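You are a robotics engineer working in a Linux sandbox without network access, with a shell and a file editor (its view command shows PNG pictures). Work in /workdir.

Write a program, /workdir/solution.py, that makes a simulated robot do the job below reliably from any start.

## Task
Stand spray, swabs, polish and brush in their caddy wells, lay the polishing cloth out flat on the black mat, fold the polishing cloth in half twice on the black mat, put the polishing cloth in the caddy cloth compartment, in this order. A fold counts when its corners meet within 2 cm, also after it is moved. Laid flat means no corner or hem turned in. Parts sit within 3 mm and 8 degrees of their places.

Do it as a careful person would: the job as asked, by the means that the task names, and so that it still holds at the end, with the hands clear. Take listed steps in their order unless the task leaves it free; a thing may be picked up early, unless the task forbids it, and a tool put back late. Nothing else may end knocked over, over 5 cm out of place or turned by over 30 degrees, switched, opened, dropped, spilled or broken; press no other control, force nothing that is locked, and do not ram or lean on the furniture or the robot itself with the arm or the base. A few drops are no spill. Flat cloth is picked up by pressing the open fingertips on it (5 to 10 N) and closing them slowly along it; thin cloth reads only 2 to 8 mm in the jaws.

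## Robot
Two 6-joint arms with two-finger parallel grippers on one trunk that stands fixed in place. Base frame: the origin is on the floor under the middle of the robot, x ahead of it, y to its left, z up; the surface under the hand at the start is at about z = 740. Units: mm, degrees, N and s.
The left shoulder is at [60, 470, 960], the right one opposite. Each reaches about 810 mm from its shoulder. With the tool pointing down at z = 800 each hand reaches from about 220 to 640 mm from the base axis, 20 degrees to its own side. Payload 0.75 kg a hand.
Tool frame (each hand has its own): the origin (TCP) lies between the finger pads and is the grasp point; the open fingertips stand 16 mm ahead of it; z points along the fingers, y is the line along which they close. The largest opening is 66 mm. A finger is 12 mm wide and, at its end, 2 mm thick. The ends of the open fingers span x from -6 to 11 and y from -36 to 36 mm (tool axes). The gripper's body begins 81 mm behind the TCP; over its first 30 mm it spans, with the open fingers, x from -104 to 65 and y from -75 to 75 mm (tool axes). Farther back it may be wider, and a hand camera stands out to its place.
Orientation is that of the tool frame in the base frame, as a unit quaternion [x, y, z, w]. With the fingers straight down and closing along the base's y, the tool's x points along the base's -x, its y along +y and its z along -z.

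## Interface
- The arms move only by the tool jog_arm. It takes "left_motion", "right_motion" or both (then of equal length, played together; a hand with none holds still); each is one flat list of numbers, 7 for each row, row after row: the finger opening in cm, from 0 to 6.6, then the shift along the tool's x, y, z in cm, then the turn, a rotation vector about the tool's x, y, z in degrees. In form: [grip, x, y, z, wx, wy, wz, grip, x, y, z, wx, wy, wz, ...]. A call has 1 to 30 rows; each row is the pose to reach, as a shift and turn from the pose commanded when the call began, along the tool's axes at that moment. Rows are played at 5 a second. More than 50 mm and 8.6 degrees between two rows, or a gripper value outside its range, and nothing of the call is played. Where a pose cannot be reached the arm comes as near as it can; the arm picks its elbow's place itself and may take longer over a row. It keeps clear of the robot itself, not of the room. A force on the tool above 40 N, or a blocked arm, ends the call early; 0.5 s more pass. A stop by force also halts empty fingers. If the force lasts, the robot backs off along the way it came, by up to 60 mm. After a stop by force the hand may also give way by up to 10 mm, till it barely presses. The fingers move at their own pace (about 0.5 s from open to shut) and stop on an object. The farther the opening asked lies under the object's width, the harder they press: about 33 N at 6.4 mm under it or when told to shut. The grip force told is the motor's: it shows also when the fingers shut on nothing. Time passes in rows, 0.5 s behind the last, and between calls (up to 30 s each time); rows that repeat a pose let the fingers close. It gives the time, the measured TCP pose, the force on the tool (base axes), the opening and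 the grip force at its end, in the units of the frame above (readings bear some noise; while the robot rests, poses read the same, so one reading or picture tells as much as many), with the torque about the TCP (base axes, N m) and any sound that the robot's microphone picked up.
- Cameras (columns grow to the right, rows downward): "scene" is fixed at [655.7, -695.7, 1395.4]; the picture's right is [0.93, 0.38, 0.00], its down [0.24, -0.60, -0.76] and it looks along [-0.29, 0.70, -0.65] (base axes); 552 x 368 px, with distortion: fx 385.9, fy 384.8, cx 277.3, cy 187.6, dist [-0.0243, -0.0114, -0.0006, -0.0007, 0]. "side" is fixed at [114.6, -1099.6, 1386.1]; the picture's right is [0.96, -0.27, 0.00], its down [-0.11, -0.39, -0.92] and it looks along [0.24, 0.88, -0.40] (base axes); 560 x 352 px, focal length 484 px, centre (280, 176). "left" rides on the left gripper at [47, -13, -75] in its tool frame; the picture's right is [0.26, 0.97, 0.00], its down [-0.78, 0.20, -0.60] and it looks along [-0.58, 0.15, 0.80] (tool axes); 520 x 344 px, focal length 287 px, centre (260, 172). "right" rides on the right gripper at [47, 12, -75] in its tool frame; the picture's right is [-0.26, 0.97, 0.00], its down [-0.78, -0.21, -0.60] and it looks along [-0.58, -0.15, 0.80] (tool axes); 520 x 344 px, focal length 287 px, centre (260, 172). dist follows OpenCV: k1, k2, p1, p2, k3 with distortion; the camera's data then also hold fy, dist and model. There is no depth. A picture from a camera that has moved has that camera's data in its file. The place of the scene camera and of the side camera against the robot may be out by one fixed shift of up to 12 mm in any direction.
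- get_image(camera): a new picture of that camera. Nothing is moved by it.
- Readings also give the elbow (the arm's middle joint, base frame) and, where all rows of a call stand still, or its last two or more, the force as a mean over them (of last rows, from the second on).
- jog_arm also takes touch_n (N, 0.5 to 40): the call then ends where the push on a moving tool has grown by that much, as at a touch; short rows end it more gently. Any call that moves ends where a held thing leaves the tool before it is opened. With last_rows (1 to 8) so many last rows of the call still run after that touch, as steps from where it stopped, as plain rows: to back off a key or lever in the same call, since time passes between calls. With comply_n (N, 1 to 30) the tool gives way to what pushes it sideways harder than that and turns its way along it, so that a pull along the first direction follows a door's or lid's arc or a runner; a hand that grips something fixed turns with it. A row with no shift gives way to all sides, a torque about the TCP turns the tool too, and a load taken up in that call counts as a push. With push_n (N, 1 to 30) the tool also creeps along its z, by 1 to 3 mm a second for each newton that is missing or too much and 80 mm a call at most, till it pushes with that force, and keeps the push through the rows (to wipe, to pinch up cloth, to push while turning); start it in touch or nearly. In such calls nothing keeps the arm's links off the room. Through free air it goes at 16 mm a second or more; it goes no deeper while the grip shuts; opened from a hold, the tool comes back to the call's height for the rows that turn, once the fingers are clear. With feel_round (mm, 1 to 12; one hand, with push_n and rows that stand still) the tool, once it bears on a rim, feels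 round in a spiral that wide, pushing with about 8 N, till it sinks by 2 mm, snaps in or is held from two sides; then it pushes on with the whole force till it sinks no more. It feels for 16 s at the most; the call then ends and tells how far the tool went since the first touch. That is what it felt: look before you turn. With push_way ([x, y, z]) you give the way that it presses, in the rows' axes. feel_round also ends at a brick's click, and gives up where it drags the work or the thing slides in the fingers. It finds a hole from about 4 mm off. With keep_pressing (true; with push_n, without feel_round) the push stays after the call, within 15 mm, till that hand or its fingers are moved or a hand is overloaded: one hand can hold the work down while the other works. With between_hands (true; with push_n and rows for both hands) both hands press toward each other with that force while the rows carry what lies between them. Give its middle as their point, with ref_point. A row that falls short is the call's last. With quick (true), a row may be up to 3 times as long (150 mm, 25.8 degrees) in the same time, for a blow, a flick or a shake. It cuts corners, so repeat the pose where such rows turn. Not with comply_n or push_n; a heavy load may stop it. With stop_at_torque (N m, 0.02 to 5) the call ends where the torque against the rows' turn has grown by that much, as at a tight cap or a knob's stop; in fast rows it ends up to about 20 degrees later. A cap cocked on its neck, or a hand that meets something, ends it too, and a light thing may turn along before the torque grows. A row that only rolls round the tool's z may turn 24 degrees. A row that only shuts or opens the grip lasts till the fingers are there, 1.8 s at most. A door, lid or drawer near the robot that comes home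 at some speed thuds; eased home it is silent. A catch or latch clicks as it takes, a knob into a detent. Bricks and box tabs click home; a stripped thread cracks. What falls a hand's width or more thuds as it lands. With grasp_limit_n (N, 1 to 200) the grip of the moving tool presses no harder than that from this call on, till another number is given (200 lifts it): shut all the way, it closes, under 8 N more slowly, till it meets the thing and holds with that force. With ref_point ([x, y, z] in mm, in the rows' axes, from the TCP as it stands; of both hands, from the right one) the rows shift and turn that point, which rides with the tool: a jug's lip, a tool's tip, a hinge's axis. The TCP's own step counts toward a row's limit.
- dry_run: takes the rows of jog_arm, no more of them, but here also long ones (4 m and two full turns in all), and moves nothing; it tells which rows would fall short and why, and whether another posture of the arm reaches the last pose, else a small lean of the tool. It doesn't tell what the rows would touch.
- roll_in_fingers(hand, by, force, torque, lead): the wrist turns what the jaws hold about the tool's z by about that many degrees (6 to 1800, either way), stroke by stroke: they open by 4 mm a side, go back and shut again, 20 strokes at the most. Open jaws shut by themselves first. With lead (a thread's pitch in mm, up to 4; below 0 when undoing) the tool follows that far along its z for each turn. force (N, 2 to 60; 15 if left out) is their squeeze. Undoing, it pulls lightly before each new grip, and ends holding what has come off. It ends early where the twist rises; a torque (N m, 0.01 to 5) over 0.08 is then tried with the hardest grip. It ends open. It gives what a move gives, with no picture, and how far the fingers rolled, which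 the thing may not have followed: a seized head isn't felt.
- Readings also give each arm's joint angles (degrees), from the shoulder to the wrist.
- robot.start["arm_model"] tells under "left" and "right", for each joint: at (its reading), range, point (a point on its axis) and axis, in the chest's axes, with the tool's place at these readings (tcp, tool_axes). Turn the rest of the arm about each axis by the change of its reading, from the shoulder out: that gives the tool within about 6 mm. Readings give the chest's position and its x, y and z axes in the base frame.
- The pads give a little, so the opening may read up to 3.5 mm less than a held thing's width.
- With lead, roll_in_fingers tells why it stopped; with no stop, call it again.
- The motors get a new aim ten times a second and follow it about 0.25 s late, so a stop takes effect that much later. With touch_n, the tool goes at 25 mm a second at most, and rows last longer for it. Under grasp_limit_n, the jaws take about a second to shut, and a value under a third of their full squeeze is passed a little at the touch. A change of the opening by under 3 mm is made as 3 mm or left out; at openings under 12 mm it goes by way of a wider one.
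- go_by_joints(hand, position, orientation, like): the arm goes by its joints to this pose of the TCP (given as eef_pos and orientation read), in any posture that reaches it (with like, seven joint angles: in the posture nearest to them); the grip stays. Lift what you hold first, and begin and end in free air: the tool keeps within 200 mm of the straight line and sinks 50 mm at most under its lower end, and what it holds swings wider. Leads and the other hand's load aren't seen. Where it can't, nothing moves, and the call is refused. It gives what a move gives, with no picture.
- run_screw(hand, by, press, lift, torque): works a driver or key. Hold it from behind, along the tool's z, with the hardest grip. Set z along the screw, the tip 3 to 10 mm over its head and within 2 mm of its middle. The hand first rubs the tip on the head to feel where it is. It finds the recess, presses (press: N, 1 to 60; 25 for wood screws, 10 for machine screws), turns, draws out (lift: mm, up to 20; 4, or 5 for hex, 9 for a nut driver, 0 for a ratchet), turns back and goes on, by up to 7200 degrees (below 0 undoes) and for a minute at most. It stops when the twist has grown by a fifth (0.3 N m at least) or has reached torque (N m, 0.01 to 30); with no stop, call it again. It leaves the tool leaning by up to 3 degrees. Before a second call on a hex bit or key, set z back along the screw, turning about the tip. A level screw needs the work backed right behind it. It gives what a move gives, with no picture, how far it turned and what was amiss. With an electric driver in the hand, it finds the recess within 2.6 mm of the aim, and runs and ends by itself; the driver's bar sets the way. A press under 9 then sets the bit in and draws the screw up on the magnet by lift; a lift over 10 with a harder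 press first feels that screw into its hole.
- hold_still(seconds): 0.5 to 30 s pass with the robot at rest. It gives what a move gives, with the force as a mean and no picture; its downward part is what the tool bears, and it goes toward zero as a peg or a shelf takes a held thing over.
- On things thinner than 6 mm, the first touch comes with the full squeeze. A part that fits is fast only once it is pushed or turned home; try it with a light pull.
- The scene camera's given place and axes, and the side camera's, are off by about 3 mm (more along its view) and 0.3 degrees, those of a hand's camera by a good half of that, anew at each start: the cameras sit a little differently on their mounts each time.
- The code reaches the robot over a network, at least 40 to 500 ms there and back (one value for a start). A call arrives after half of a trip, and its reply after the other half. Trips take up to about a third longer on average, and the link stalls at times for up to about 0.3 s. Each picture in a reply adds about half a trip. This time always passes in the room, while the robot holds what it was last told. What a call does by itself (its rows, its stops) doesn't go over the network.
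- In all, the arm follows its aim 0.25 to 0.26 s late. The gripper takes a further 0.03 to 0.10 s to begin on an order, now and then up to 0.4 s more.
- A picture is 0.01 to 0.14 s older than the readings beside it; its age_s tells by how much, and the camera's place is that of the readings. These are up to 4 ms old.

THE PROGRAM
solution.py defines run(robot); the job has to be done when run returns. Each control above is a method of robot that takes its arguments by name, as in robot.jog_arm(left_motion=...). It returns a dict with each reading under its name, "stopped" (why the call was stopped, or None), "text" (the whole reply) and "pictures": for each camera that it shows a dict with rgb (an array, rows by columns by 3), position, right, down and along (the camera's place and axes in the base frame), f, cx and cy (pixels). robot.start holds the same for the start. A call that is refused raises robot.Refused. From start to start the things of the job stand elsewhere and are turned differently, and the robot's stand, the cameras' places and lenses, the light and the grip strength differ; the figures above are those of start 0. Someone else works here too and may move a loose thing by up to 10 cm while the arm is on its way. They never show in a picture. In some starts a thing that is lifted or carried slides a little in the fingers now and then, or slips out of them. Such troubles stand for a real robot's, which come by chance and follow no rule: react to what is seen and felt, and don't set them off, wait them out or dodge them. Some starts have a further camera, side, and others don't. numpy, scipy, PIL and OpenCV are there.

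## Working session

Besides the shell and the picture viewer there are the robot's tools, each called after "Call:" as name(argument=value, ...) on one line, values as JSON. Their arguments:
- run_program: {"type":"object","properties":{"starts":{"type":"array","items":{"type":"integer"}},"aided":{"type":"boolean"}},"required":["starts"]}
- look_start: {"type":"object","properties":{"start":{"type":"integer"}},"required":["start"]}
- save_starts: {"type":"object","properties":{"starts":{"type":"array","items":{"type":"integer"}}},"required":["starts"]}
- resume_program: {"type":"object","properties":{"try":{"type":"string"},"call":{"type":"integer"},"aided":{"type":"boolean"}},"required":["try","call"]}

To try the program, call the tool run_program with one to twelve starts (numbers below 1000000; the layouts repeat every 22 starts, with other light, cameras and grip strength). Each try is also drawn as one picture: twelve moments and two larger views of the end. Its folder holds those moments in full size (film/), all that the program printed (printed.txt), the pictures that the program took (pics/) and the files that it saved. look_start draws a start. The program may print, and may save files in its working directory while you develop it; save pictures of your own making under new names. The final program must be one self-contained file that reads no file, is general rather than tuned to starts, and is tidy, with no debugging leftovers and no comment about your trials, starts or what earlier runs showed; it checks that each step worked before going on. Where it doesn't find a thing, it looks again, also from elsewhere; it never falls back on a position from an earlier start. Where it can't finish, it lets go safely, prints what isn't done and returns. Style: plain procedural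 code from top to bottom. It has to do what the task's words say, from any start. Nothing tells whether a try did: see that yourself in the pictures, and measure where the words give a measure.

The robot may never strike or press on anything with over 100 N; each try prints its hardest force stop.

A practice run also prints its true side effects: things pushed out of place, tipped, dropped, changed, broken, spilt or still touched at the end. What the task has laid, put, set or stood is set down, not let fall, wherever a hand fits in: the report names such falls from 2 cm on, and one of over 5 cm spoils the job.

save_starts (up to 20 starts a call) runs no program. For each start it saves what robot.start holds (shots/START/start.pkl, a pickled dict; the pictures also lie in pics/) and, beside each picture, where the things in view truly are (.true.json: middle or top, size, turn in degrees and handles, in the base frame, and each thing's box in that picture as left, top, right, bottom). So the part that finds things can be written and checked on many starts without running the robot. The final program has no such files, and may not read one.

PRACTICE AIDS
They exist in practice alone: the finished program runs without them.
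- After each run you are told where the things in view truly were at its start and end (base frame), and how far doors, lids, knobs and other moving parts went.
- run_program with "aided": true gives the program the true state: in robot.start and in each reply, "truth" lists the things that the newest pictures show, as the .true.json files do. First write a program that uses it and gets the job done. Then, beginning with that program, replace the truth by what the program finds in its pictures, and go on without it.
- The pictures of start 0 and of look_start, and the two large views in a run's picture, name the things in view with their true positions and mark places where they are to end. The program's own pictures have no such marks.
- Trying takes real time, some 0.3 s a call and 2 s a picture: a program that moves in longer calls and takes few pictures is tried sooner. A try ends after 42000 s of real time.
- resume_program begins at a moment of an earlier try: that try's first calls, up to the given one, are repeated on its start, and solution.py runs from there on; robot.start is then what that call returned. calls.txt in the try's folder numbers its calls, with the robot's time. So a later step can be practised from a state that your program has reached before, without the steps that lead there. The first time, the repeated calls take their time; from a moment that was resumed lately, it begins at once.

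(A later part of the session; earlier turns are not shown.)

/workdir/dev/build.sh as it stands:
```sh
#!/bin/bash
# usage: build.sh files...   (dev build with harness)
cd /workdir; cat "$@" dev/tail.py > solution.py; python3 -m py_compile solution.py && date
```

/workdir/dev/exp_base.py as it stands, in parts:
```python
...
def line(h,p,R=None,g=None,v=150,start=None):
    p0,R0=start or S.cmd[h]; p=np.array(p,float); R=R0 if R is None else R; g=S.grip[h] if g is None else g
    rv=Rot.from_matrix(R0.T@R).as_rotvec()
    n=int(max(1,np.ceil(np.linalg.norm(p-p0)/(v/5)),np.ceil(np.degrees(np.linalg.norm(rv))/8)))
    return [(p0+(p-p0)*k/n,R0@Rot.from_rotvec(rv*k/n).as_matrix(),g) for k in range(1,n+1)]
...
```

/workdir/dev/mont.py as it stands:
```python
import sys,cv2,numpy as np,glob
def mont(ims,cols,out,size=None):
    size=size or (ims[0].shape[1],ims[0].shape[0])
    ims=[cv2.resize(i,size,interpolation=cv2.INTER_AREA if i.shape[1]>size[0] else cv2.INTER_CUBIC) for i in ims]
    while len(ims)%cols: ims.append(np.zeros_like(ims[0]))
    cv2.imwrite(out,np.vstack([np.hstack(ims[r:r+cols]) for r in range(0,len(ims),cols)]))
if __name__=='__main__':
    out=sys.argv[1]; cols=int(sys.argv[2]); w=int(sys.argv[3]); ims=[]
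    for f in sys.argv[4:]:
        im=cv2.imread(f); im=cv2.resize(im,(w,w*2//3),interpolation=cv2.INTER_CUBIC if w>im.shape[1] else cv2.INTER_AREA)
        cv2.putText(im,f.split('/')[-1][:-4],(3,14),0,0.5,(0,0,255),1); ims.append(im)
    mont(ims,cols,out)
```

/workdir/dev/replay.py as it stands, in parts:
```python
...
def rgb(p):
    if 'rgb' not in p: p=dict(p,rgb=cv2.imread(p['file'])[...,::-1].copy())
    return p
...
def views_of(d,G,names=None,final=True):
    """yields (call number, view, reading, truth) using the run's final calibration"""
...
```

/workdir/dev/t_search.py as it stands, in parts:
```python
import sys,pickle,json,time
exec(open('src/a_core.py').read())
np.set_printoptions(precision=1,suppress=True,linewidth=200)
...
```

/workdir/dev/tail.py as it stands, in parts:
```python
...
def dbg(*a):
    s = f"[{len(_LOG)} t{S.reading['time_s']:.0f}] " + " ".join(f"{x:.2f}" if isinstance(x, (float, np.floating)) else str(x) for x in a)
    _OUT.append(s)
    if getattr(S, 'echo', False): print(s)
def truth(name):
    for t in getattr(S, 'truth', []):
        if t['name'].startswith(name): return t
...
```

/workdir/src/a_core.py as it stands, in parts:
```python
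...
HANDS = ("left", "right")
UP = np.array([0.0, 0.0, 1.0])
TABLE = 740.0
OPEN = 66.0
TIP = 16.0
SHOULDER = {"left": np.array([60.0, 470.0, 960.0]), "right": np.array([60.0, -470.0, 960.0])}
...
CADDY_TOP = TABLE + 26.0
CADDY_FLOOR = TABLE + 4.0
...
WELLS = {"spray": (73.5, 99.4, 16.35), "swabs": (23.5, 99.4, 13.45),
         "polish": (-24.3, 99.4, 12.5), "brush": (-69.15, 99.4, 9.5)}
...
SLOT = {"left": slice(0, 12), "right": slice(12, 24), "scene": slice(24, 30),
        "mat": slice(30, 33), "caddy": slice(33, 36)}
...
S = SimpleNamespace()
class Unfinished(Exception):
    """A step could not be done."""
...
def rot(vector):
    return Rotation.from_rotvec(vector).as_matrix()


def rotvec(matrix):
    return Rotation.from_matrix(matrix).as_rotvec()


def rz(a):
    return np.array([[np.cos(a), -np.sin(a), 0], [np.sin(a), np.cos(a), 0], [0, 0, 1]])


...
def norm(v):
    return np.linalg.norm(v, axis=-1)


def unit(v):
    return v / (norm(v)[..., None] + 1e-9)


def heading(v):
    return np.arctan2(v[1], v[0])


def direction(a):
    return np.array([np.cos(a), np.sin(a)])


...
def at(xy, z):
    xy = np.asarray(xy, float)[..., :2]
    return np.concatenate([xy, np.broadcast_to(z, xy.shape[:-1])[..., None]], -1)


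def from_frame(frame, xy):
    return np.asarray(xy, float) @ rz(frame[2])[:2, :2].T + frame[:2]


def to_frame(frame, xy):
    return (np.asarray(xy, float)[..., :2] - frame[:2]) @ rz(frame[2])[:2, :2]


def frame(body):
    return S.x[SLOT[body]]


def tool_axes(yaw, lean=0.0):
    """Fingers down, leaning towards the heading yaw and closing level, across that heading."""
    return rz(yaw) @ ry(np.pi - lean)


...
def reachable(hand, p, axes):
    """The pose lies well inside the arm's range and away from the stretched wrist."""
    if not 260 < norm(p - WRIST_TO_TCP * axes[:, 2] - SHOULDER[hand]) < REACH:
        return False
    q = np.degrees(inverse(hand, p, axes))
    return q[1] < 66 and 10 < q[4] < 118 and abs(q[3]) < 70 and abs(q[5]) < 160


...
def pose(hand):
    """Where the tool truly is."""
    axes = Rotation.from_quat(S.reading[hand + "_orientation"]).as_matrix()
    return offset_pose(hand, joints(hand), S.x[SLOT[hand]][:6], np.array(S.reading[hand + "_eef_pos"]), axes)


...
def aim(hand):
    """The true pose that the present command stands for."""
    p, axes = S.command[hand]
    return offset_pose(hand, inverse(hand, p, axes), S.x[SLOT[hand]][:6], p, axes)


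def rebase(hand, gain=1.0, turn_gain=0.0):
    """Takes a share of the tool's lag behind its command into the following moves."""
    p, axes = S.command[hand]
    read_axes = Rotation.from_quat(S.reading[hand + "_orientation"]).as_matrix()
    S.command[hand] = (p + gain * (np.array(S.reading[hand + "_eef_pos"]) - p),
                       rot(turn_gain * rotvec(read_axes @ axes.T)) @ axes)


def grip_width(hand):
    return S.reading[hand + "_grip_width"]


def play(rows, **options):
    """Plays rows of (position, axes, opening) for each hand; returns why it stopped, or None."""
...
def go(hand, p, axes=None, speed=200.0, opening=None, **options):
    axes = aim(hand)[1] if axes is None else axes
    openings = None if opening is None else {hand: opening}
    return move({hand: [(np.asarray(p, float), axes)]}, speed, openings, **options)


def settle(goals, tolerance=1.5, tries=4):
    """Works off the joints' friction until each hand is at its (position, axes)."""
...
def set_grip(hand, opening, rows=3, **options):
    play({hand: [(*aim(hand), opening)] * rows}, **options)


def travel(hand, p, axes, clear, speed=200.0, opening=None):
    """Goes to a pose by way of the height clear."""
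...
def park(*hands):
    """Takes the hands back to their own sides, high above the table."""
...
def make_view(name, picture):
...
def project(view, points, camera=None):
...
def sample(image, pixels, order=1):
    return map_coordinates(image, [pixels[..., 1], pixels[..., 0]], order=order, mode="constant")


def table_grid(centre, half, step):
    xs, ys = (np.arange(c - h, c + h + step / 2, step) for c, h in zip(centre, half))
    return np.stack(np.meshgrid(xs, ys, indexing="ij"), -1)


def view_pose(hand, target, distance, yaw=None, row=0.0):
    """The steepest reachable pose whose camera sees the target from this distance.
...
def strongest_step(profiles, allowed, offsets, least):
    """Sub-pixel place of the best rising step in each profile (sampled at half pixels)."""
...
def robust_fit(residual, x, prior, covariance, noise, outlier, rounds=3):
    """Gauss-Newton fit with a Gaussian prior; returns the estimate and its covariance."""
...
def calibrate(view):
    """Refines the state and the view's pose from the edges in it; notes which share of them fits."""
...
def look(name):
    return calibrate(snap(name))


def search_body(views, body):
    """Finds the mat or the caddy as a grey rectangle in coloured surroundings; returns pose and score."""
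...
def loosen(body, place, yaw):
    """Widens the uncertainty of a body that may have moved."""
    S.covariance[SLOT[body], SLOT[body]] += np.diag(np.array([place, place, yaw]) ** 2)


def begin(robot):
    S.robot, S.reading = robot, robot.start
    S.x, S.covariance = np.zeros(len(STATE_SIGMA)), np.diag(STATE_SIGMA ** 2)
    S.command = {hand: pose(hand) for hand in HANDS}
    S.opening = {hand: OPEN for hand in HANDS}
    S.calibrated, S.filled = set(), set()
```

Call:
run_program(starts=[9,18], aided=true)

```text
start 9: the program ran to its end; ended at 44 s after 33 calls; force stops 0; side effects: none; picture: runs/007_start9/film.png
truly, at the start (base frame, mm): spray bottle middle [327.0, 120.0, 791.0], turned 142.0 degrees; swab tube middle [288.0, 260.0, 781.0], turned 54.0 degrees; polish bottle middle [360.0, 430.0, 777.0], turned 46.0 degrees; lens brush middle [336.0, 306.0, 780.0], turned -128.0 degrees; polishing cloth middle [576.0, -143.0, 752.0], its own corners [[578.0, -27.0, 741.0], [567.0, -126.0, 741.0], [633.0, -312.0, 741.0], [455.0, -129.0, 741.0]], 40% lying open; black mat top [474.0, -100.0, 740.0], turned -93.0 degrees; caddy cloth compartment top [488.0, 205.0, 744.0], turned -93.0 degrees; disc care caddy middle [490.0, 244.0, 753.0], turned -93.0 degrees
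truly, at the end (base frame, mm): spray bottle middle [327.0, 120.0, 791.0], turned 142.0 degrees; swab tube middle [288.0, 260.0, 781.0], turned 54.0 degrees; polish bottle middle [360.0, 430.0, 777.0], turned 46.0 degrees; lens brush middle [336.0, 306.0, 780.0], turned -128.0 degrees; polishing cloth middle [576.0, -143.0, 752.0], its own corners [[578.0, -27.0, 741.0], [567.0, -126.0, 741.0], [633.0, -312.0, 741.0], [455.0, -129.0, 741.0]], 40% lying open; black mat top [474.0, -100.0, 740.0], turned -93.0 degrees; caddy cloth compartment top [488.0, 205.0, 744.0], turned -93.0 degrees; disc care caddy middle [490.0, 244.0, 753.0], turned -93.0 degrees

start 18: the program ran to its end; ended at 37 s after 33 calls; force stops 0; side effects: none; picture: runs/007_start18/film.png
truly, at the start (base frame, mm): spray bottle middle [337.0, 455.0, 791.0], turned 153.0 degrees; swab tube middle [315.0, 227.0, 781.0], turned 14.0 degrees; polish bottle middle [321.0, -3.0, 777.0], turned -7.0 degrees; lens brush middle [319.0, 308.0, 780.0], turned -78.0 degrees; polishing cloth middle [571.0, -34.0, 754.0], its own corners [[547.0, 79.0, 741.0], [579.0, -8.0, 741.0], [673.0, -156.0, 741.0], [459.0, -45.0, 744.0]], 36% lying open; black mat top [486.0, -63.0, 740.0], turned -90.0 degrees; caddy cloth compartment top [488.0, 243.0, 744.0], turned -90.0 degrees; disc care caddy middle [488.0, 282.0, 753.0], turned -90.0 degrees
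truly, at the end (base frame, mm): spray bottle middle [337.0, 455.0, 791.0], turned 153.0 degrees; swab tube middle [315.0, 227.0, 781.0], turned 14.0 degrees; polish bottle middle [321.0, -3.0, 777.0], turned -7.0 degrees; lens brush middle [319.0, 308.0, 780.0], turned -78.0 degrees; polishing cloth middle [571.0, -34.0, 754.0], its own corners [[547.0, 79.0, 741.0], [579.0, -8.0, 741.0], [673.0, -156.0, 741.0], [459.0, -45.0, 744.0]], 36% lying open; black mat top [486.0, -63.0, 740.0], turned -90.0 degrees; caddy cloth compartment top [488.0, 243.0, 744.0], turned -90.0 degrees; disc care caddy middle [488.0, 282.0, 753.0], turned -90.0 degrees
```

```bash
cd /workdir; cat runs/007_start9/dbg.txt; python3 dev/mont.py view/m.png 3 520 $(ls runs/007_start9/pics/*.png | tail -n 12)
```

```text
[3 t5] [444.  153.3 938.1] [8, 82, 76] [7, 81, 74] 6.92 [ 0.2  0.   0.2 -1.5 -1.2 -0.3] [0.3 0.4 0.5 0.2 0.4 0.5]
[5 t8] [274.   74.2 981.6] [62, 76, 0] [63, 75, 0] 0.95 [ 0.1  0.   0.2 -1.5 -1.3 -0.4] [0.3 0.4 0.5 0.2 0.4 0.4]
[7 t11] [457.8 338.6 864.2] [0, 32, 59] [6, 35, 58] 1.04 [-0.  -0.1  0.3 -1.4 -1.3 -0.5] [0.2 0.3 0.5 0.2 0.3 0.3]
[9 t14] [415.3 227.3 964.4] [36, 33, 22] [52, 52, 21] 0.93 [ 0.  -0.   0.3 -1.5 -1.3 -0.4] [0.2 0.3 0.4 0.1 0.3 0.3]
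[9 t14] no pose [20, 99] (array([492.5, 316.9, 814.5]), array([[-0.9,  0. , -0.4],
       [-0. ,  1. ,  0.1],
       [ 0.4,  0.1, -0.9]]))
[11 t17] spray [65, 30, 0] [98, 55, 0] 1.07 True
[13 t19] spray [30, 28, 0] [57, 57, 0] 0.40 True
[15 t22] spray [59, 27, 0] [102, 54, 0] 0.90 True
[17 t24] swab [15, 56, 0] [42, 87, 0] 0.94 True
[19 t26] swab [4, 50, 0] [32, 79, 0] 0.85 True
[21 t29] swab [38, 40, 0] [89, 85, 0] 0.72 True
[23 t32] polish b [0, 24, 66] [0, 47, 76] 1.05 True
[25 t33] polish b [0, 29, 70] [0, 49, 86] 0.70 True
[27 t36] polish b [0, 36, 54] [0, 45, 66] 0.42 True
[29 t39] lens [31, 65, 84] [44, 83, 96] 0.92 True
[31 t41] lens [5, 71, 77] [22, 92, 96] 1.09 True
[33 t43] lens [25, 60, 67] [50, 86, 96] 1.00 True
real 57
```

View /workdir/view/m.png

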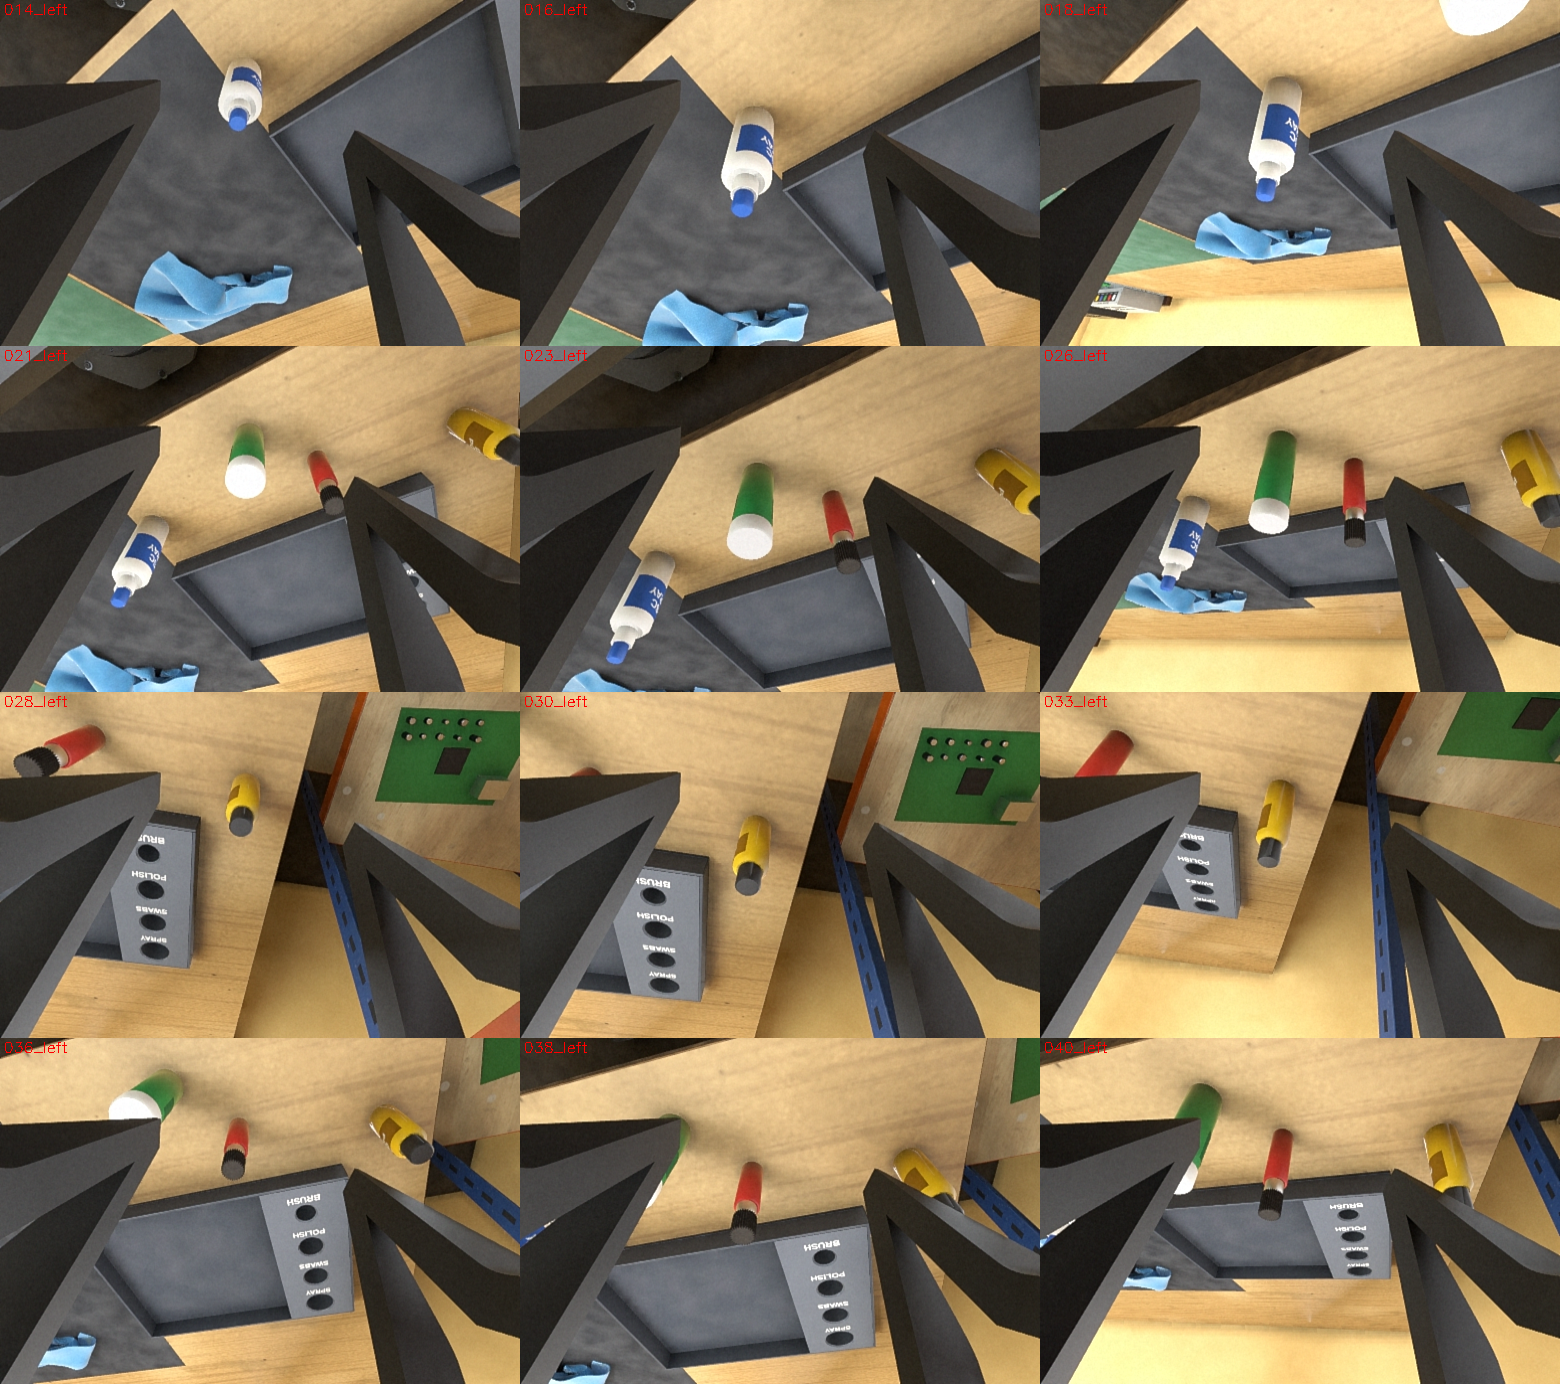

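```bash
cd /workdir; cat > dev/t_prof.py <<'EOF'
exec(open('src/a_core.py').read()); exec(open('dev/replay.py').read())
rows=[]
for d in ('runs/007_start9','runs/007_start18'):
    V=list(views_of(d,globals()))[-12:]; ims=[]
    for k,n in enumerate(('spray bottle','swab tube','polish bottle','lens brush')):
        i,v,r,T=V[3*k+2]; calibrate(v); c=at(T[n]['centre'],TABLE)
        side=unit(np.cross(UP,c-v.p)); s,h=np.meshgrid(np.arange(-24,24,1/7),np.arange(122,-18,-1/7))
        uv=project(v,c+s[...,None]*side+h[...,None]*UP).astype(np.float32)
        im=cv2.remap(v.rgb[...,::-1],uv[...,0],uv[...,1],cv2.INTER_CUBIC).clip(0,255).astype(np.uint8)
        for hh in range(0,111,10):
            y=(122-hh)*7; cv2.line(im,(0,y),(40,y),(255,255,0),1); cv2.putText(im,str(hh),(0,y-2),0,.45,(0,0,255),1)
        for ss in range(-20,21,5): cv2.line(im,((ss+24)*7,0),((ss+24)*7,980),(255,255,0) if ss==0 else (90,90,0),1)
        ims.append(im); print(n,v.p-c)
    rows.append(np.hstack(ims))
cv2.imwrite('view/m.png',rows[0])
EOF
python3 dev/t_prof.py
```

```text
spray bottle [-110.45737719  126.75411917  188.96616666]
swab tube [-131.43737886  105.76402745  186.48703757]
polish bottle [-167.36640109   10.88021254  186.38109819]
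lens brush [-149.16724003   76.27567059  187.33585959]
spray bottle [-173.43614078   -2.24397958  188.27781836]
swab tube [-132.036102    108.99776648  190.62536459]
polish bottle [-93.3481279  144.37808889 192.02101994]
lens brush [-154.10509625   83.10030528  188.26146186]
```

View /workdir/view/m.png

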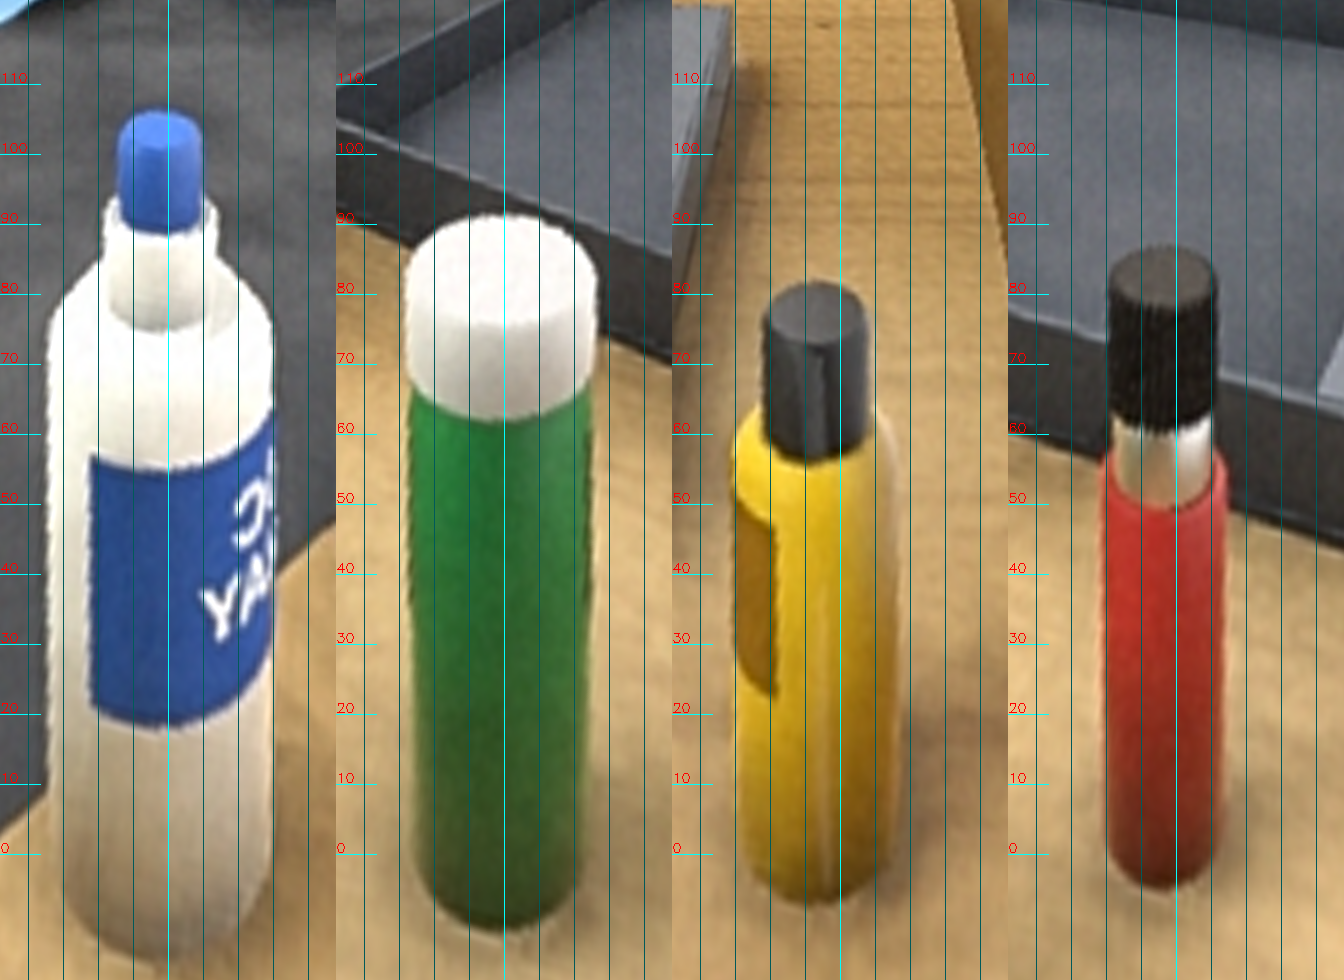

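```bash
cd /workdir
cat > src/b_bottles.py <<'EOF'


# ---------------------------------------------------------------- finding the bottles

# body and cap: radius, lowest and highest point of the cylinder; hold: height of the grasp point
BOTTLES = {
    "spray": SimpleNamespace(body=(16.0, 3, 73), cap=(6.0, 92, 102), colours=("white", "blue"), hold=64),
    "swabs": SimpleNamespace(body=(13.0, 3, 70), cap=(13.5, 72, 82), colours=("green", "white"), hold=62),
    "polish": SimpleNamespace(body=(12.0, 3, 55), cap=(7.5, 63, 74), colours=("yellow", "black"), hold=52),
    "brush": SimpleNamespace(body=(8.8, 3, 55), cap=(7.7, 66, 80), colours=("red", "black"), hold=52),
}


def ramp(value, low, high):
    return np.clip((value - low) / (high - low), 0, 1)


def colour_map(view, colour):
    """How much each pixel has this colour, from 0 to 1."""
    r, g, b = np.moveaxis(view.rgb / view.light[..., None], -1, 0)
    if colour == "blue":
        return ramp(b - g, 0.3, 0.5) * ramp(b - r, 0.5, 0.8)
    if colour == "green":
        return ramp(g - np.maximum(r, b), 0.25, 0.5)
    if colour == "yellow":
        return ramp(g - b - 0.4 * np.maximum(r - g, 0), 0.45, 0.7) * ramp(r - g, -0.1, 0.05)
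    if colour == "red":
        return ramp(r - g - np.maximum(g - b, 0), 0.35, 0.7)
    if colour == "black":
        return ramp(-view.light, -140, -100) * ramp(-view.colourful, -0.55, -0.35)
    return ramp(view.light, 135, 175) * ramp(-view.colourful, -0.38, -0.24)


def bottle_evidence(view, name, feet, axes):
    """For each foot and axis: how well the picture shows this bottle there, and how much of it is in sight."""
    bottle = BOTTLES[name]
    body, cap = (colour_map(view, colour) for colour in bottle.colours)
    if name == "spray":
        body = np.maximum(body, cap)
    towards = view.p - feet
    towards = unit(towards - (towards * axes).sum(-1, keepdims=True) * axes)
    side = np.cross(axes, towards)

    def share(image, places):
        pixels = project(view, np.stack([feet + h * axes + t * towards + s * side for h, t, s in places]))
        seen = sample(view.free, pixels, 0)
        return (sample(image, pixels) * seen).sum(0) / np.maximum(seen.sum(0), 1), seen.mean(0)

    radius, _, top = bottle.body
    heights = np.linspace(14, top - 6, 5)
    inner, seen = share(body, [(h, 0.8 * radius, s * radius) for h in heights for s in (-0.6, 0, 0.6)])
    outer, _ = share(body, [(h, 0, s * (radius + 5)) for h in heights for s in (-1, 1)] + [(-10, radius, 0)] * 2)
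    radius, low, top = bottle.cap
    crown, cap_seen = share(cap, [(top - 2, 0, 0), (top - 2, 0, radius / 2), (top - 2, 0, -radius / 2),
                                  (low + 3, 0.8 * radius, 0), (top - 2, -radius / 2, 0)])
    return np.sqrt(np.maximum(inner - outer, 0) * (0.1 + 0.9 * crown)), np.minimum(seen, cap_seen)


def search_bottle(views, name, centre=(450, 150), half=(290, 470), lying=False):
    """The best foot and axis for a bottle standing or lying in an area of the table, or None."""
    radius, _, top = BOTTLES[name].body
    middles = at(table_grid(centre, half, 3.0).reshape(-1, 2), TABLE + (radius if lying else top / 2))
    colours = BOTTLES[name].colours[:2 if name == "spray" else 1]
    coloured = sum(sample(colour_map(view, colour), project(view, middles)) for view in views for colour in colours)
    middles = middles[coloured > 0.4]
    axes = at(direction(np.radians(np.arange(0, 360, 10))).T, 0) if lying else UP[None]
    best = (0.0, None)
    for axis in axes if len(middles) else []:
        feet = middles - axis * top / 2
        fits, seen = np.moveaxis([bottle_evidence(view, name, feet, axis) for view in views], 1, 0)
        weight = seen > 0.55
        score = (fits * weight).sum(0) / (weight.sum(0) + 0.25)
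        if score.max() > best[0]:
            best = (score.max(), (feet[score.argmax()], axis))
    dbg("search", name, lying, best[0], best[1])
    return best[1] if best[0] > 0.42 else None


def bottle_outline(name, foot, axis, eye):
    """Points on a bottle's silhouette as seen from eye, and the silhouette's direction there."""
    towards = eye - foot - ((eye - foot) @ axis) * axis
    distance, towards = norm(towards), unit(towards)
    side = np.cross(axis, towards)
    points, tangents = [], []
    for (radius, low, top), count in ((BOTTLES[name].body, 16), (BOTTLES[name].cap, 4)):
        angle = np.arccos(min(radius / distance, 0.95))
        for sign in (-1, 1):
            for height in np.linspace(low + 2, top - 2, count):
                points.append(foot + height * axis + radius * (np.cos(angle) * towards + sign * np.sin(angle) * side))
                tangents.append(axis)
    for radius, height, sign in ((BOTTLES[name].body[0] - 0.3, 1.5, 1), (BOTTLES[name].cap[0], top - 0.3, -1)):
        for angle in np.linspace(-1.1, 1.1, 13):
            points.append(foot + height * axis + sign * radius * (np.cos(angle) * towards + np.sin(angle) * side))
            tangents.append(np.cos(angle) * side - np.sin(angle) * towards)
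    return np.array(points), np.array(tangents)


def fit_bottle(view, name, foot, axis, shifts, turns, spans=(6, 4, 2.5)):
    """Fits a bottle's silhouette. The rows of shifts and turns span one sigma of its freedom.

    The turns are about the grasp point. Returns foot, axis and the share of the outline that fits.
    """
    freedom = np.array([np.r_[v, 0, 0, 0] for v in shifts] + [np.r_[0, 0, 0, v] for v in turns])
    hold = BOTTLES[name].hold

    def placed(v):
        change = v @ freedom
        turned = rot(change[3:]) @ axis
        return foot + change[:3] + hold * (axis - turned), turned

    x = np.zeros(len(freedom))
    for span in spans:
        points, tangents = bottle_outline(name, *placed(x), view.p)
        pixels = project(view, points)
        normals = unit((project(view, points + tangents) - pixels)[:, ::-1] * [-1, 1])
        offsets = np.arange(-span - 3, span + 3.1, 0.5)
        lines = pixels[:, None] + normals[:, None] * offsets[:, None]
        colours = np.stack([sample(view.rgb[..., k], lines) for k in range(3)], -1)
        contrast = unit(colours[:, -5:].mean(1) - colours[:, :5].mean(1))
        free = sample(view.free, lines) > 0.99
        found, shift = strongest_step((colours * contrast[:, None]).sum(-1), free[:, :-12] & free[:, 12:], offsets, 12)
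        edges = pixels + normals * shift[:, None]

        def residual(v):
            return ((project(view, bottle_outline(name, *placed(v), view.p)[0]) - edges) * normals).sum(1)[found]

        x, _ = robust_fit(residual, x, np.zeros(len(x)), np.eye(len(x)), span / 3, span / 4)
    return (*placed(x), (np.abs(residual(x)) < 1.2).sum() / max(free[:, 6:-6].all(1).sum(), 20))


def sight_bottle(view, name, reach=130):
    """Updates a standing bottle's place from one picture; tells whether it was seen."""
    found = search_bottle([view], name, S.bottles[name][0][:2], (reach, reach))
    if found:
        foot, axis, quality = fit_bottle(view, name, *found, 3 * np.eye(3)[:2], [])
        dbg("sight", name, foot, quality, truth(TRUE[name]) and truth(TRUE[name])["centre"])
        S.bottles[name] = (foot, axis) if quality > 0.4 else found
    return found is not None


def survey(names, thorough=False):
    """Looks over the table with the left hand and notes where the named bottles are."""
    spots = [(330, 390), (340, 210), (370, 10)] + thorough * [(540, 440), (560, 180), (520, -80), (330, -150)]
    views = []
    for spot in spots:
        goal = view_pose("left", at(spot, TABLE + 30), 290, row=0.12)
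        if goal:
            travel("left", *goal, clear=TABLE + 160, opening=OPEN)
            views.append(look("left"))
    for name in names:
        S.bottles[name] = search_bottle(views, name) or search_bottle(views, name, lying=True)


# ---------------------------------------------------------------- standing the bottles in their wells

def well_rim(name):
    return at(from_frame(frame("caddy"), WELLS[name][:2]), CADDY_TOP)


def other_bottles(name):
    """Place, radius and top of every other bottle."""
    return [(place[0][:2], BOTTLES[other].body[0], place[0][2] + BOTTLES[other].cap[2] * place[1][2])
            for other, place in S.bottles.items() if other != name and place]


def grasp_axes(name, point):
    """The most upright reachable tool axes that keep the open fingers away from the other bottles."""
    outward = heading(point - SHOULDER["left"])
    best = (-np.inf, None)
    for turn in np.radians(np.arange(-75, 76, 7.5)):
        for lean in np.radians(np.arange(0, 41, 4)):
            axes = tool_axes(outward + turn, lean)
            if all(reachable("left", point + rise * UP, axes) for rise in (0, 50, 110)):
                room = 25.0
                for xy, radius, top in other_bottles(name):
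                    x, y = np.abs(to_frame(np.r_[point[:2], outward + turn], xy))
                    spread = BOTTLES[name].body[0] + 16 + 0.45 * max(top + TIP - point[2], 0)
                    room = min(room, norm(np.maximum([x - 18, y - spread], 0)) - radius)
                best = max(best, (room - 4 * abs(turn) - 60 * lean, axes), key=lambda option: option[0])
                break
    return best[1]


def creep(hand, goal, axes, step=4.0, free=True):
    """Goes straight down in short steps while working off the sideways error.

    Unless the way is known to be free, it ends where the hand no longer follows; tells whether it arrived.
    """
    height = pose(hand)[0][2]
    while height > goal[2] + 0.01:
        height = max(height - step, goal[2])
        lag = pose(hand)[0][2] - aim(hand)[0][2]
        rebase(hand, np.array([0.7, 0.7, 0.7 * free]), 0.3 * free)
        if go(hand, at(goal, height), axes, speed=5 * step + 5) or (not free and lag > 7):
            return False
    return abs(pose(hand)[0][2] - goal[2]) < 4


def pick_standing(name):
    """Takes a standing bottle; returns its foot and axis in the tool's frame, or None."""
    bottle = BOTTLES[name]
    opening = min(2 * bottle.body[0] + 26, OPEN)
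    for _ in range(4):
        foot = S.bottles[name][0]
        point = foot + bottle.hold * UP
        axes = grasp_axes(name, point)
        if axes is None:
            return None
        above = max([TABLE + bottle.cap[2]] + [top for xy, _, top in other_bottles(name) if norm(xy - foot[:2]) < 110])
        back = -35 * direction(heading(-axes[:, 0]))
        travel("left", at(point[:2] + back, above + 45), axes, TABLE + 150, opening=OPEN)
        if not sight_bottle(look("left"), name):
            return None
        if norm(S.bottles[name][0] - foot) > 20:
            continue
        foot = S.bottles[name][0]
        go("left", at(foot, above + 30), axes, 120, opening)
        settle({"left": (at(foot, above + 30), axes)}, 2.5, 2)
        if not sight_bottle(look("left"), name, 24) or norm(S.bottles[name][0] - foot) > 8:
            continue
        point = S.bottles[name][0] + bottle.hold * UP
        if go("left", point + 16 * UP, axes, 70):
            go("left", at(point, above + 45))
            continue
        creep("left", point, axes, 8)
        settle({"left": (point, axes)}, 1.8, 2)
        set_grip("left", 2 * bottle.body[0] + 6, 2)
        set_grip("left", 0, 4)
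        p, axes = pose("left")
        dbg("grip", name, grip_width("left"), p - point, S.reading["left_finger_force"])
        if holding(name):
            in_tool = axes.T @ (S.bottles[name][0] - p)
            return in_tool - [0, (in_tool + bottle.hold * axes[2])[1], 0], axes[2]
        set_grip("left", opening)
        go("left", at(point, above + 45))
    return None


def holding(name):
    return -6 < grip_width("left") - 2 * BOTTLES[name].body[0] < 3


def carry_route(name, start, end):
    """A short way for a bottle's foot that stays low and clear of the other bottles."""
    best = (np.inf, None, None)
    for via in [(start + end) / 2] + list(table_grid((start + end) / 2, (150, 150), 30).reshape(-1, 2)):
        route = np.r_[np.linspace(start, via, 20), np.linspace(via, end, 20)]
        height = CADDY_TOP + 20
        for xy, radius, top in other_bottles(name):
            if norm(route - xy).min() < min(radius + 44, norm(start - xy) - 1, norm(end - xy) - 1):
                height = max(height, top + 18)
        cost = norm(via - start) + norm(end - via) + 5 * height + 1000 * (not 260 < norm(via - SHOULDER["left"][:2]) < 570)
        best = min(best, (cost, via, height), key=lambda option: option[0])
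    return best[1:]


def upright_axes(held, yaw):
    """Tool axes that hold the bottle upright, with the fingers closing across the heading yaw."""
    up = held[1]
    across = unit(np.array([0.0, 1.0, 0.0]) - up[1] * up)
    return rz(yaw) @ np.array([np.cross(across, up), across, up])


def measure_held(name, held):
    """Looks at the bottle in the hand and at the caddy; returns the bottle's foot and axis in the tool's frame."""
    view = look("left")
    p, axes = pose("left")
    foot, axis, quality = fit_bottle(view, name, p + axes @ held[0], axes @ held[1], axes.T * [[3], [1.5], [4]],
                                     axes.T[:2] * [[0.015], [0.06]], (12, 8, 5, 3, 2.5))
    dbg("held", name, axes.T @ (foot - p), axes.T @ axis * 57, quality, view.hits, view.expected, view.surprise, "off", foot - well_rim(name), "was", p + axes @ held[0] - well_rim(name))
    return (axes.T @ (foot - p), axes.T @ axis) if quality > 0.35 else held


def insert(name, held):
    """Carries the held bottle to its well and stands it in; tells whether it went home."""
    p, axes = pose("left")
    start = (p + axes @ held[0])[:2]
    via, height = carry_route(name, start, well_rim(name)[:2])
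    yaw = frame("caddy")[2]
    first, last = aim("left")[1], upright_axes(held, yaw)
    middle = rot(rotvec(last @ first.T) / 2) @ first
    for xy, turned in ((start, first), (via, middle), (well_rim(name), last)):
        go("left", at(xy, height + 6) - turned @ held[0], turned, 130)
        if not holding(name):
            return False
        rebase("left", 0.5, 0.3)
    for _ in range(3):
        for gap in (20, 9, 3):
            axes = upright_axes(held, yaw)
            goal = well_rim(name) + gap * UP - axes @ held[0]
            if pose("left")[0][2] > goal[2] + 24:
                go("left", goal + 14 * UP, axes, 70)
            creep("left", goal, axes, 6 if gap > 10 else 3)
            held = measure_held(name, held)
        goal = well_rim(name) - axes @ held[0] + OFFSET
        if not creep("left", goal - 14 * UP, axes, 3, free=False):
            dbg("blocked", pose("left")[0] - goal, S.reading["left_wrist_force"])
            play({"left": [(*aim("left"), 0)] * 5}, push_n=7, feel_round=4, push_way=[float(v) for v in -axes[2]])
            rebase("left")
        dbg("sunk", pose("left")[0] - goal, S.reading["left_wrist_force"])
        loosen("caddy", 1.5, 0.01)
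        if pose("left")[0][2] < goal[2] - 8:
            creep("left", at(pose("left")[0], goal[2] - 30), axes, 4, free=False)
            dbg("home", pose("left")[0] - goal, S.reading["left_wrist_force"], truth(TRUE[name]))
            return True
        go("left", goal + 30 * UP, axes, 70)
    return False


def stand_bottle(name):
    held = pick_standing(name)
    if held is None:
        raise Unfinished(name)
    if not insert(name, held):
        raise Unfinished(name)
    rebase("left", np.array([0.7, 0.7, 0.5]))
    go("left", aim("left")[0], opening=2 * BOTTLES[name].body[0] + 22)
    S.filled.add(name)
    S.bottles[name] = (at(well_rim(name), CADDY_FLOOR), UP)
    go("left", at(aim("left")[0], TABLE + 150), speed=120)
    dbg("done", name, truth(TRUE[name]), truth("disc"))
EOF
cat > dev/e6.py <<'EOF'

TRUE={'spray':'spray','swabs':'swab','polish':'polish b','brush':'lens'}
OFFSET=np.zeros(3)
def run(robot):
    begin(robot); S.bottles={}
    scene=make_view('scene',robot.start['pictures']['scene'])
    S.x[SLOT['mat']]=search_body([scene],'mat')[0]; S.x[SLOT['caddy']]=np.r_[from_frame(frame('mat'),[0,345]),frame('mat')[2]]
    calibrate(scene)
    for h in HANDS: calibrate(make_view(h,robot.start['pictures'][h]))
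    park('right')
    for xy,d,yaw in (([0,40],330,0.5),([-20,60],260,-1.0)):
        p=view_pose('left',at(from_frame(frame('caddy'),xy),TABLE),d,yaw); travel('left',*p,clear=900); look('left')
    survey(BOTTLES)
    for n in BOTTLES: stand_bottle(n)
    park('left'); look('left')
EOF
dev/build.sh src/a_core.py src/b_bottles.py dev/e6.py
```

```text
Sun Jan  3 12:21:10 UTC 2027
```

Call:
run_program(starts=[22,12,16,21], aided=true)

```text
start 22: the program ran to its end; ended at 14 s after 11 calls; force stops 0; side effects: none; picture: runs/008_start22/film.png
truly, at the start (base frame, mm): spray bottle middle [293.0, 143.0, 791.0], turned 93.0 degrees; swab tube middle [340.0, 249.0, 781.0], turned -36.0 degrees; polish bottle middle [308.0, 427.0, 777.0], turned 44.0 degrees; lens brush middle [363.0, 410.0, 780.0], turned -122.0 degrees; polishing cloth middle [544.0, -66.0, 756.0], its own corners [[564.0, 45.0, 741.0], [556.0, -48.0, 741.0], [621.0, -171.0, 745.0], [433.0, -35.0, 741.0]], 31% lying open; black mat top [479.0, -76.0, 740.0], turned -93.0 degrees; caddy cloth compartment top [495.0, 229.0, 744.0], turned -93.0 degrees; disc care caddy middle [497.0, 269.0, 753.0], turned -93.0 degrees
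truly, at the end (base frame, mm): spray bottle middle [293.0, 143.0, 791.0], turned 93.0 degrees; swab tube middle [340.0, 249.0, 781.0], turned -36.0 degrees; polish bottle middle [308.0, 427.0, 777.0], turned 44.0 degrees; lens brush middle [363.0, 410.0, 780.0], turned -122.0 degrees; polishing cloth middle [544.0, -66.0, 756.0], its own corners [[564.0, 45.0, 741.0], [556.0, -48.0, 741.0], [621.0, -171.0, 745.0], [433.0, -35.0, 741.0]], 31% lying open; black mat top [479.0, -76.0, 740.0], turned -93.0 degrees; caddy cloth compartment top [495.0, 229.0, 744.0], turned -93.0 degrees; disc care caddy middle [497.0, 269.0, 753.0], turned -93.0 degrees
un(_Proxy(robot))
         ~~~~^^^^^^^^^^^^^^^
  File "solution.py", line 850, in run
    for n in BOTTLES: stand_bottle(n)
                      ~~~~~~~~~~~~^^^
  File "solution.py", line 826, in stand_bottle
    held = pick_standing(name)
  File "solution.py", line 719, in pick_standing
    foot = S.bottles[name][0]
           ~~~~~~~~~~~~~~~^^^
TypeError: 'NoneType' object is not subscriptable

start 12: the program ran to its end; ended at 19 s after 11 calls; force stops 0; side effects: none; picture: runs/008_start12/film.png
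truly, at the start (base frame, mm): spray bottle middle [338.0, 296.0, 791.0], turned -32.0 degrees; swab tube middle [366.0, -94.0, 781.0], turned -118.0 degrees; polish bottle middle [346.0, 166.0, 777.0], turned 159.0 degrees; lens brush middle [361.0, 237.0, 780.0], turned -106.0 degrees; polishing cloth middle [467.0, -124.0, 755.0], its own corners [[441.0, -15.0, 741.0], [472.0, -101.0, 741.0], [580.0, -206.0, 741.0], [351.0, -170.0, 741.0]], 32% lying open; black mat top [471.0, -124.0, 740.0], turned -97.0 degrees; caddy cloth compartment top [508.0, 179.0, 744.0], turned -97.0 degrees; disc care caddy middle [513.0, 219.0, 753.0], turned -97.0 degrees
truly, at the end (base frame, mm): spray bottle middle [338.0, 296.0, 791.0], turned -32.0 degrees; swab tube middle [366.0, -94.0, 781.0], turned -118.0 degrees; polish bottle middle [346.0, 166.0, 777.0], turned 159.0 degrees; lens brush middle [361.0, 237.0, 780.0], turned -106.0 degrees; polishing cloth middle [467.0, -124.0, 755.0], its own corners [[441.0, -15.0, 741.0], [472.0, -101.0, 741.0], [580.0, -206.0, 741.0], [351.0, -170.0, 741.0]], 32% lying open; black mat top [471.0, -124.0, 740.0], turned -97.0 degrees; caddy cloth compartment top [508.0, 179.0, 744.0], turned -97.0 degrees; disc care caddy middle [513.0, 219.0, 753.0], turned -97.0 degrees
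un(_Proxy(robot))
         ~~~~^^^^^^^^^^^^^^^
  File "solution.py", line 850, in run
    for n in BOTTLES: stand_bottle(n)
                      ~~~~~~~~~~~~^^^
  File "solution.py", line 826, in stand_bottle
    held = pick_standing(name)
  File "solution.py", line 719, in pick_standing
    foot = S.bottles[name][0]
           ~~~~~~~~~~~~~~~^^^
TypeError: 'NoneType' object is not subscriptable

start 16: the program ran to its end; ended at 60 s after 44 calls; force stops 0; side effects: none; picture: runs/008_start16/film.png
truly, at the start (base frame, mm): spray bottle middle [330.0, 233.0, 791.0], turned 69.0 degrees; swab tube middle [329.0, 68.0, 781.0], turned -58.0 degrees; polish bottle middle [317.0, 324.0, 777.0], turned 139.0 degrees; lens brush middle [268.0, 302.0, 780.0], turned -93.0 degrees; polishing cloth middle [500.0, -26.0, 756.0], its own corners [[456.0, 73.0, 741.0], [500.0, -6.0, 741.0], [612.0, -134.0, 741.0], [393.0, -34.0, 741.0]], 33% lying open; black mat top [504.0, -48.0, 740.0], turned -87.0 degrees; caddy cloth compartment top [487.0, 257.0, 744.0], turned -87.0 degrees; disc care caddy middle [485.0, 297.0, 753.0], turned -87.0 degrees
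truly, at the end (base frame, mm): spray bottle middle [552.0, 400.0, 795.0], turned 114.0 degrees; swab tube middle [329.0, 68.0, 781.0], turned -58.0 degrees; polish bottle middle [317.0, 324.0, 777.0], turned 139.0 degrees; lens brush middle [268.0, 302.0, 780.0], turned -93.0 degrees; polishing cloth middle [500.0, -26.0, 756.0], its own corners [[456.0, 73.0, 741.0], [500.0, -6.0, 741.0], [612.0, -134.0, 741.0], [393.0, -34.0, 741.0]], 33% lying open; black mat top [504.0, -48.0, 740.0], turned -87.0 degrees; caddy cloth compartment top [487.0, 257.0, 744.0], turned -87.0 degrees; disc care caddy middle [485.0, 296.0, 753.0], turned -87.0 degrees
Traceback (most recent call last):
  File "solution.py", line 885, in run
    try: _run(_Proxy(robot))
         ~~~~^^^^^^^^^^^^^^^
  File "solution.py", line 850, in run
    for n in BOTTLES: stand_bottle(n)
                      ~~~~~~~~~~~~^^^
  File "solution.py", line 828, in stand_bottle
    raise Unfinished(name)
<run_path>.Unfinished: swabs

start 21: the program ran to its end; ended at 18 s after 13 calls; force stops 0; side effects: none; picture: runs/008_start21/film.png
truly, at the start (base frame, mm): spray bottle middle [374.0, 444.0, 791.0], turned -152.0 degrees; swab tube middle [468.0, -14.0, 781.0], turned -19.0 degrees; polish bottle middle [309.0, 259.0, 777.0], turned -126.0 degrees; lens brush middle [369.0, 301.0, 780.0], turned -106.0 degrees; polishing cloth middle [503.0, -136.0, 754.0], its own corners [[493.0, -38.0, 741.0], [475.0, -125.0, 741.0], [555.0, -286.0, 741.0], [419.0, -130.0, 741.0]], 32% lying open; black mat top [486.0, -85.0, 740.0], turned -94.0 degrees; caddy cloth compartment top [508.0, 220.0, 744.0], turned -94.0 degrees; disc care caddy middle [511.0, 259.0, 753.0],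 turned -94.0 degrees
truly, at the end (base frame, mm): spray bottle middle [374.0, 444.0, 791.0], turned -152.0 degrees; swab tube middle [468.0, -14.0, 781.0], turned -19.0 degrees; polish bottle middle [309.0, 259.0, 777.0], turned -126.0 degrees; lens brush middle [369.0, 301.0, 780.0], turned -106.0 degrees; polishing cloth middle [503.0, -136.0, 754.0], its own corners [[493.0, -38.0, 741.0], [475.0, -125.0, 741.0], [555.0, -286.0, 741.0], [419.0, -130.0, 741.0]], 32% lying open; black mat top [486.0, -85.0, 740.0], turned -94.0 degrees; caddy cloth compartment top [508.0, 220.0, 744.0], turned -94.0 degrees; disc care caddy middle [511.0, 259.0, 753.0], turned -94.0 degrees; speaker middle [369.0, 861.0, 1028.0], turned -4.0 degrees
Traceback (most recent call last):
  File "solution.py", line 885, in run
    try: _run(_Proxy(robot))
         ~~~~^^^^^^^^^^^^^^^
  File "solution.py", line 850, in run
    for n in BOTTLES: stand_bottle(n)
                      ~~~~~~~~~~~~^^^
  File "solution.py", line 828, in stand_bottle
    raise Unfinished(name)
<run_path>.Unfinished: spray
```

```bash
cd /workdir; cut -c1-260 runs/008_start22/dbg.txt
```

```text
[11 t14] search spray False 0.25 (array([352., 262., 740.]), array([0., 0., 1.]))
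[11 t14] search spray True 0.22 (array([ 578.6, -212.2,  756. ]), array([-0.9,  0.5,  0. ]))
[11 t14] search swabs False 0.22 (array([313., 586., 740.]), array([0., 0., 1.]))
[11 t14] search swabs True 0.35 (array([309.9, 626.5, 753. ]), array([ 0.2, -1. ,  0. ]))
[11 t14] search polish False 0.46 (array([310., 427., 740.]), array([0., 0., 1.]))
[11 t14] search brush False 0.84 (array([364., 412., 740.]), array([0., 0., 1.]))
Traceback (most recent call last):
  File "solution.py", line 885, in run
    try: _run(_Proxy(robot))
         ~~~~^^^^^^^^^^^^^^^
  File "solution.py", line 850, in run
    for n in BOTTLES: stand_bottle(n)
                      ~~~~~~~~~~~~^^^
  File "solution.py", line 826, in stand_bottle
    held = pick_standing(name)
  File "solution.py", line 719, in pick_standing
    foot = S.bottles[name][0]
           ~~~~~~~~~~~~~~~^^^
TypeError: 'NoneType' object is not subscriptable

real 20
```

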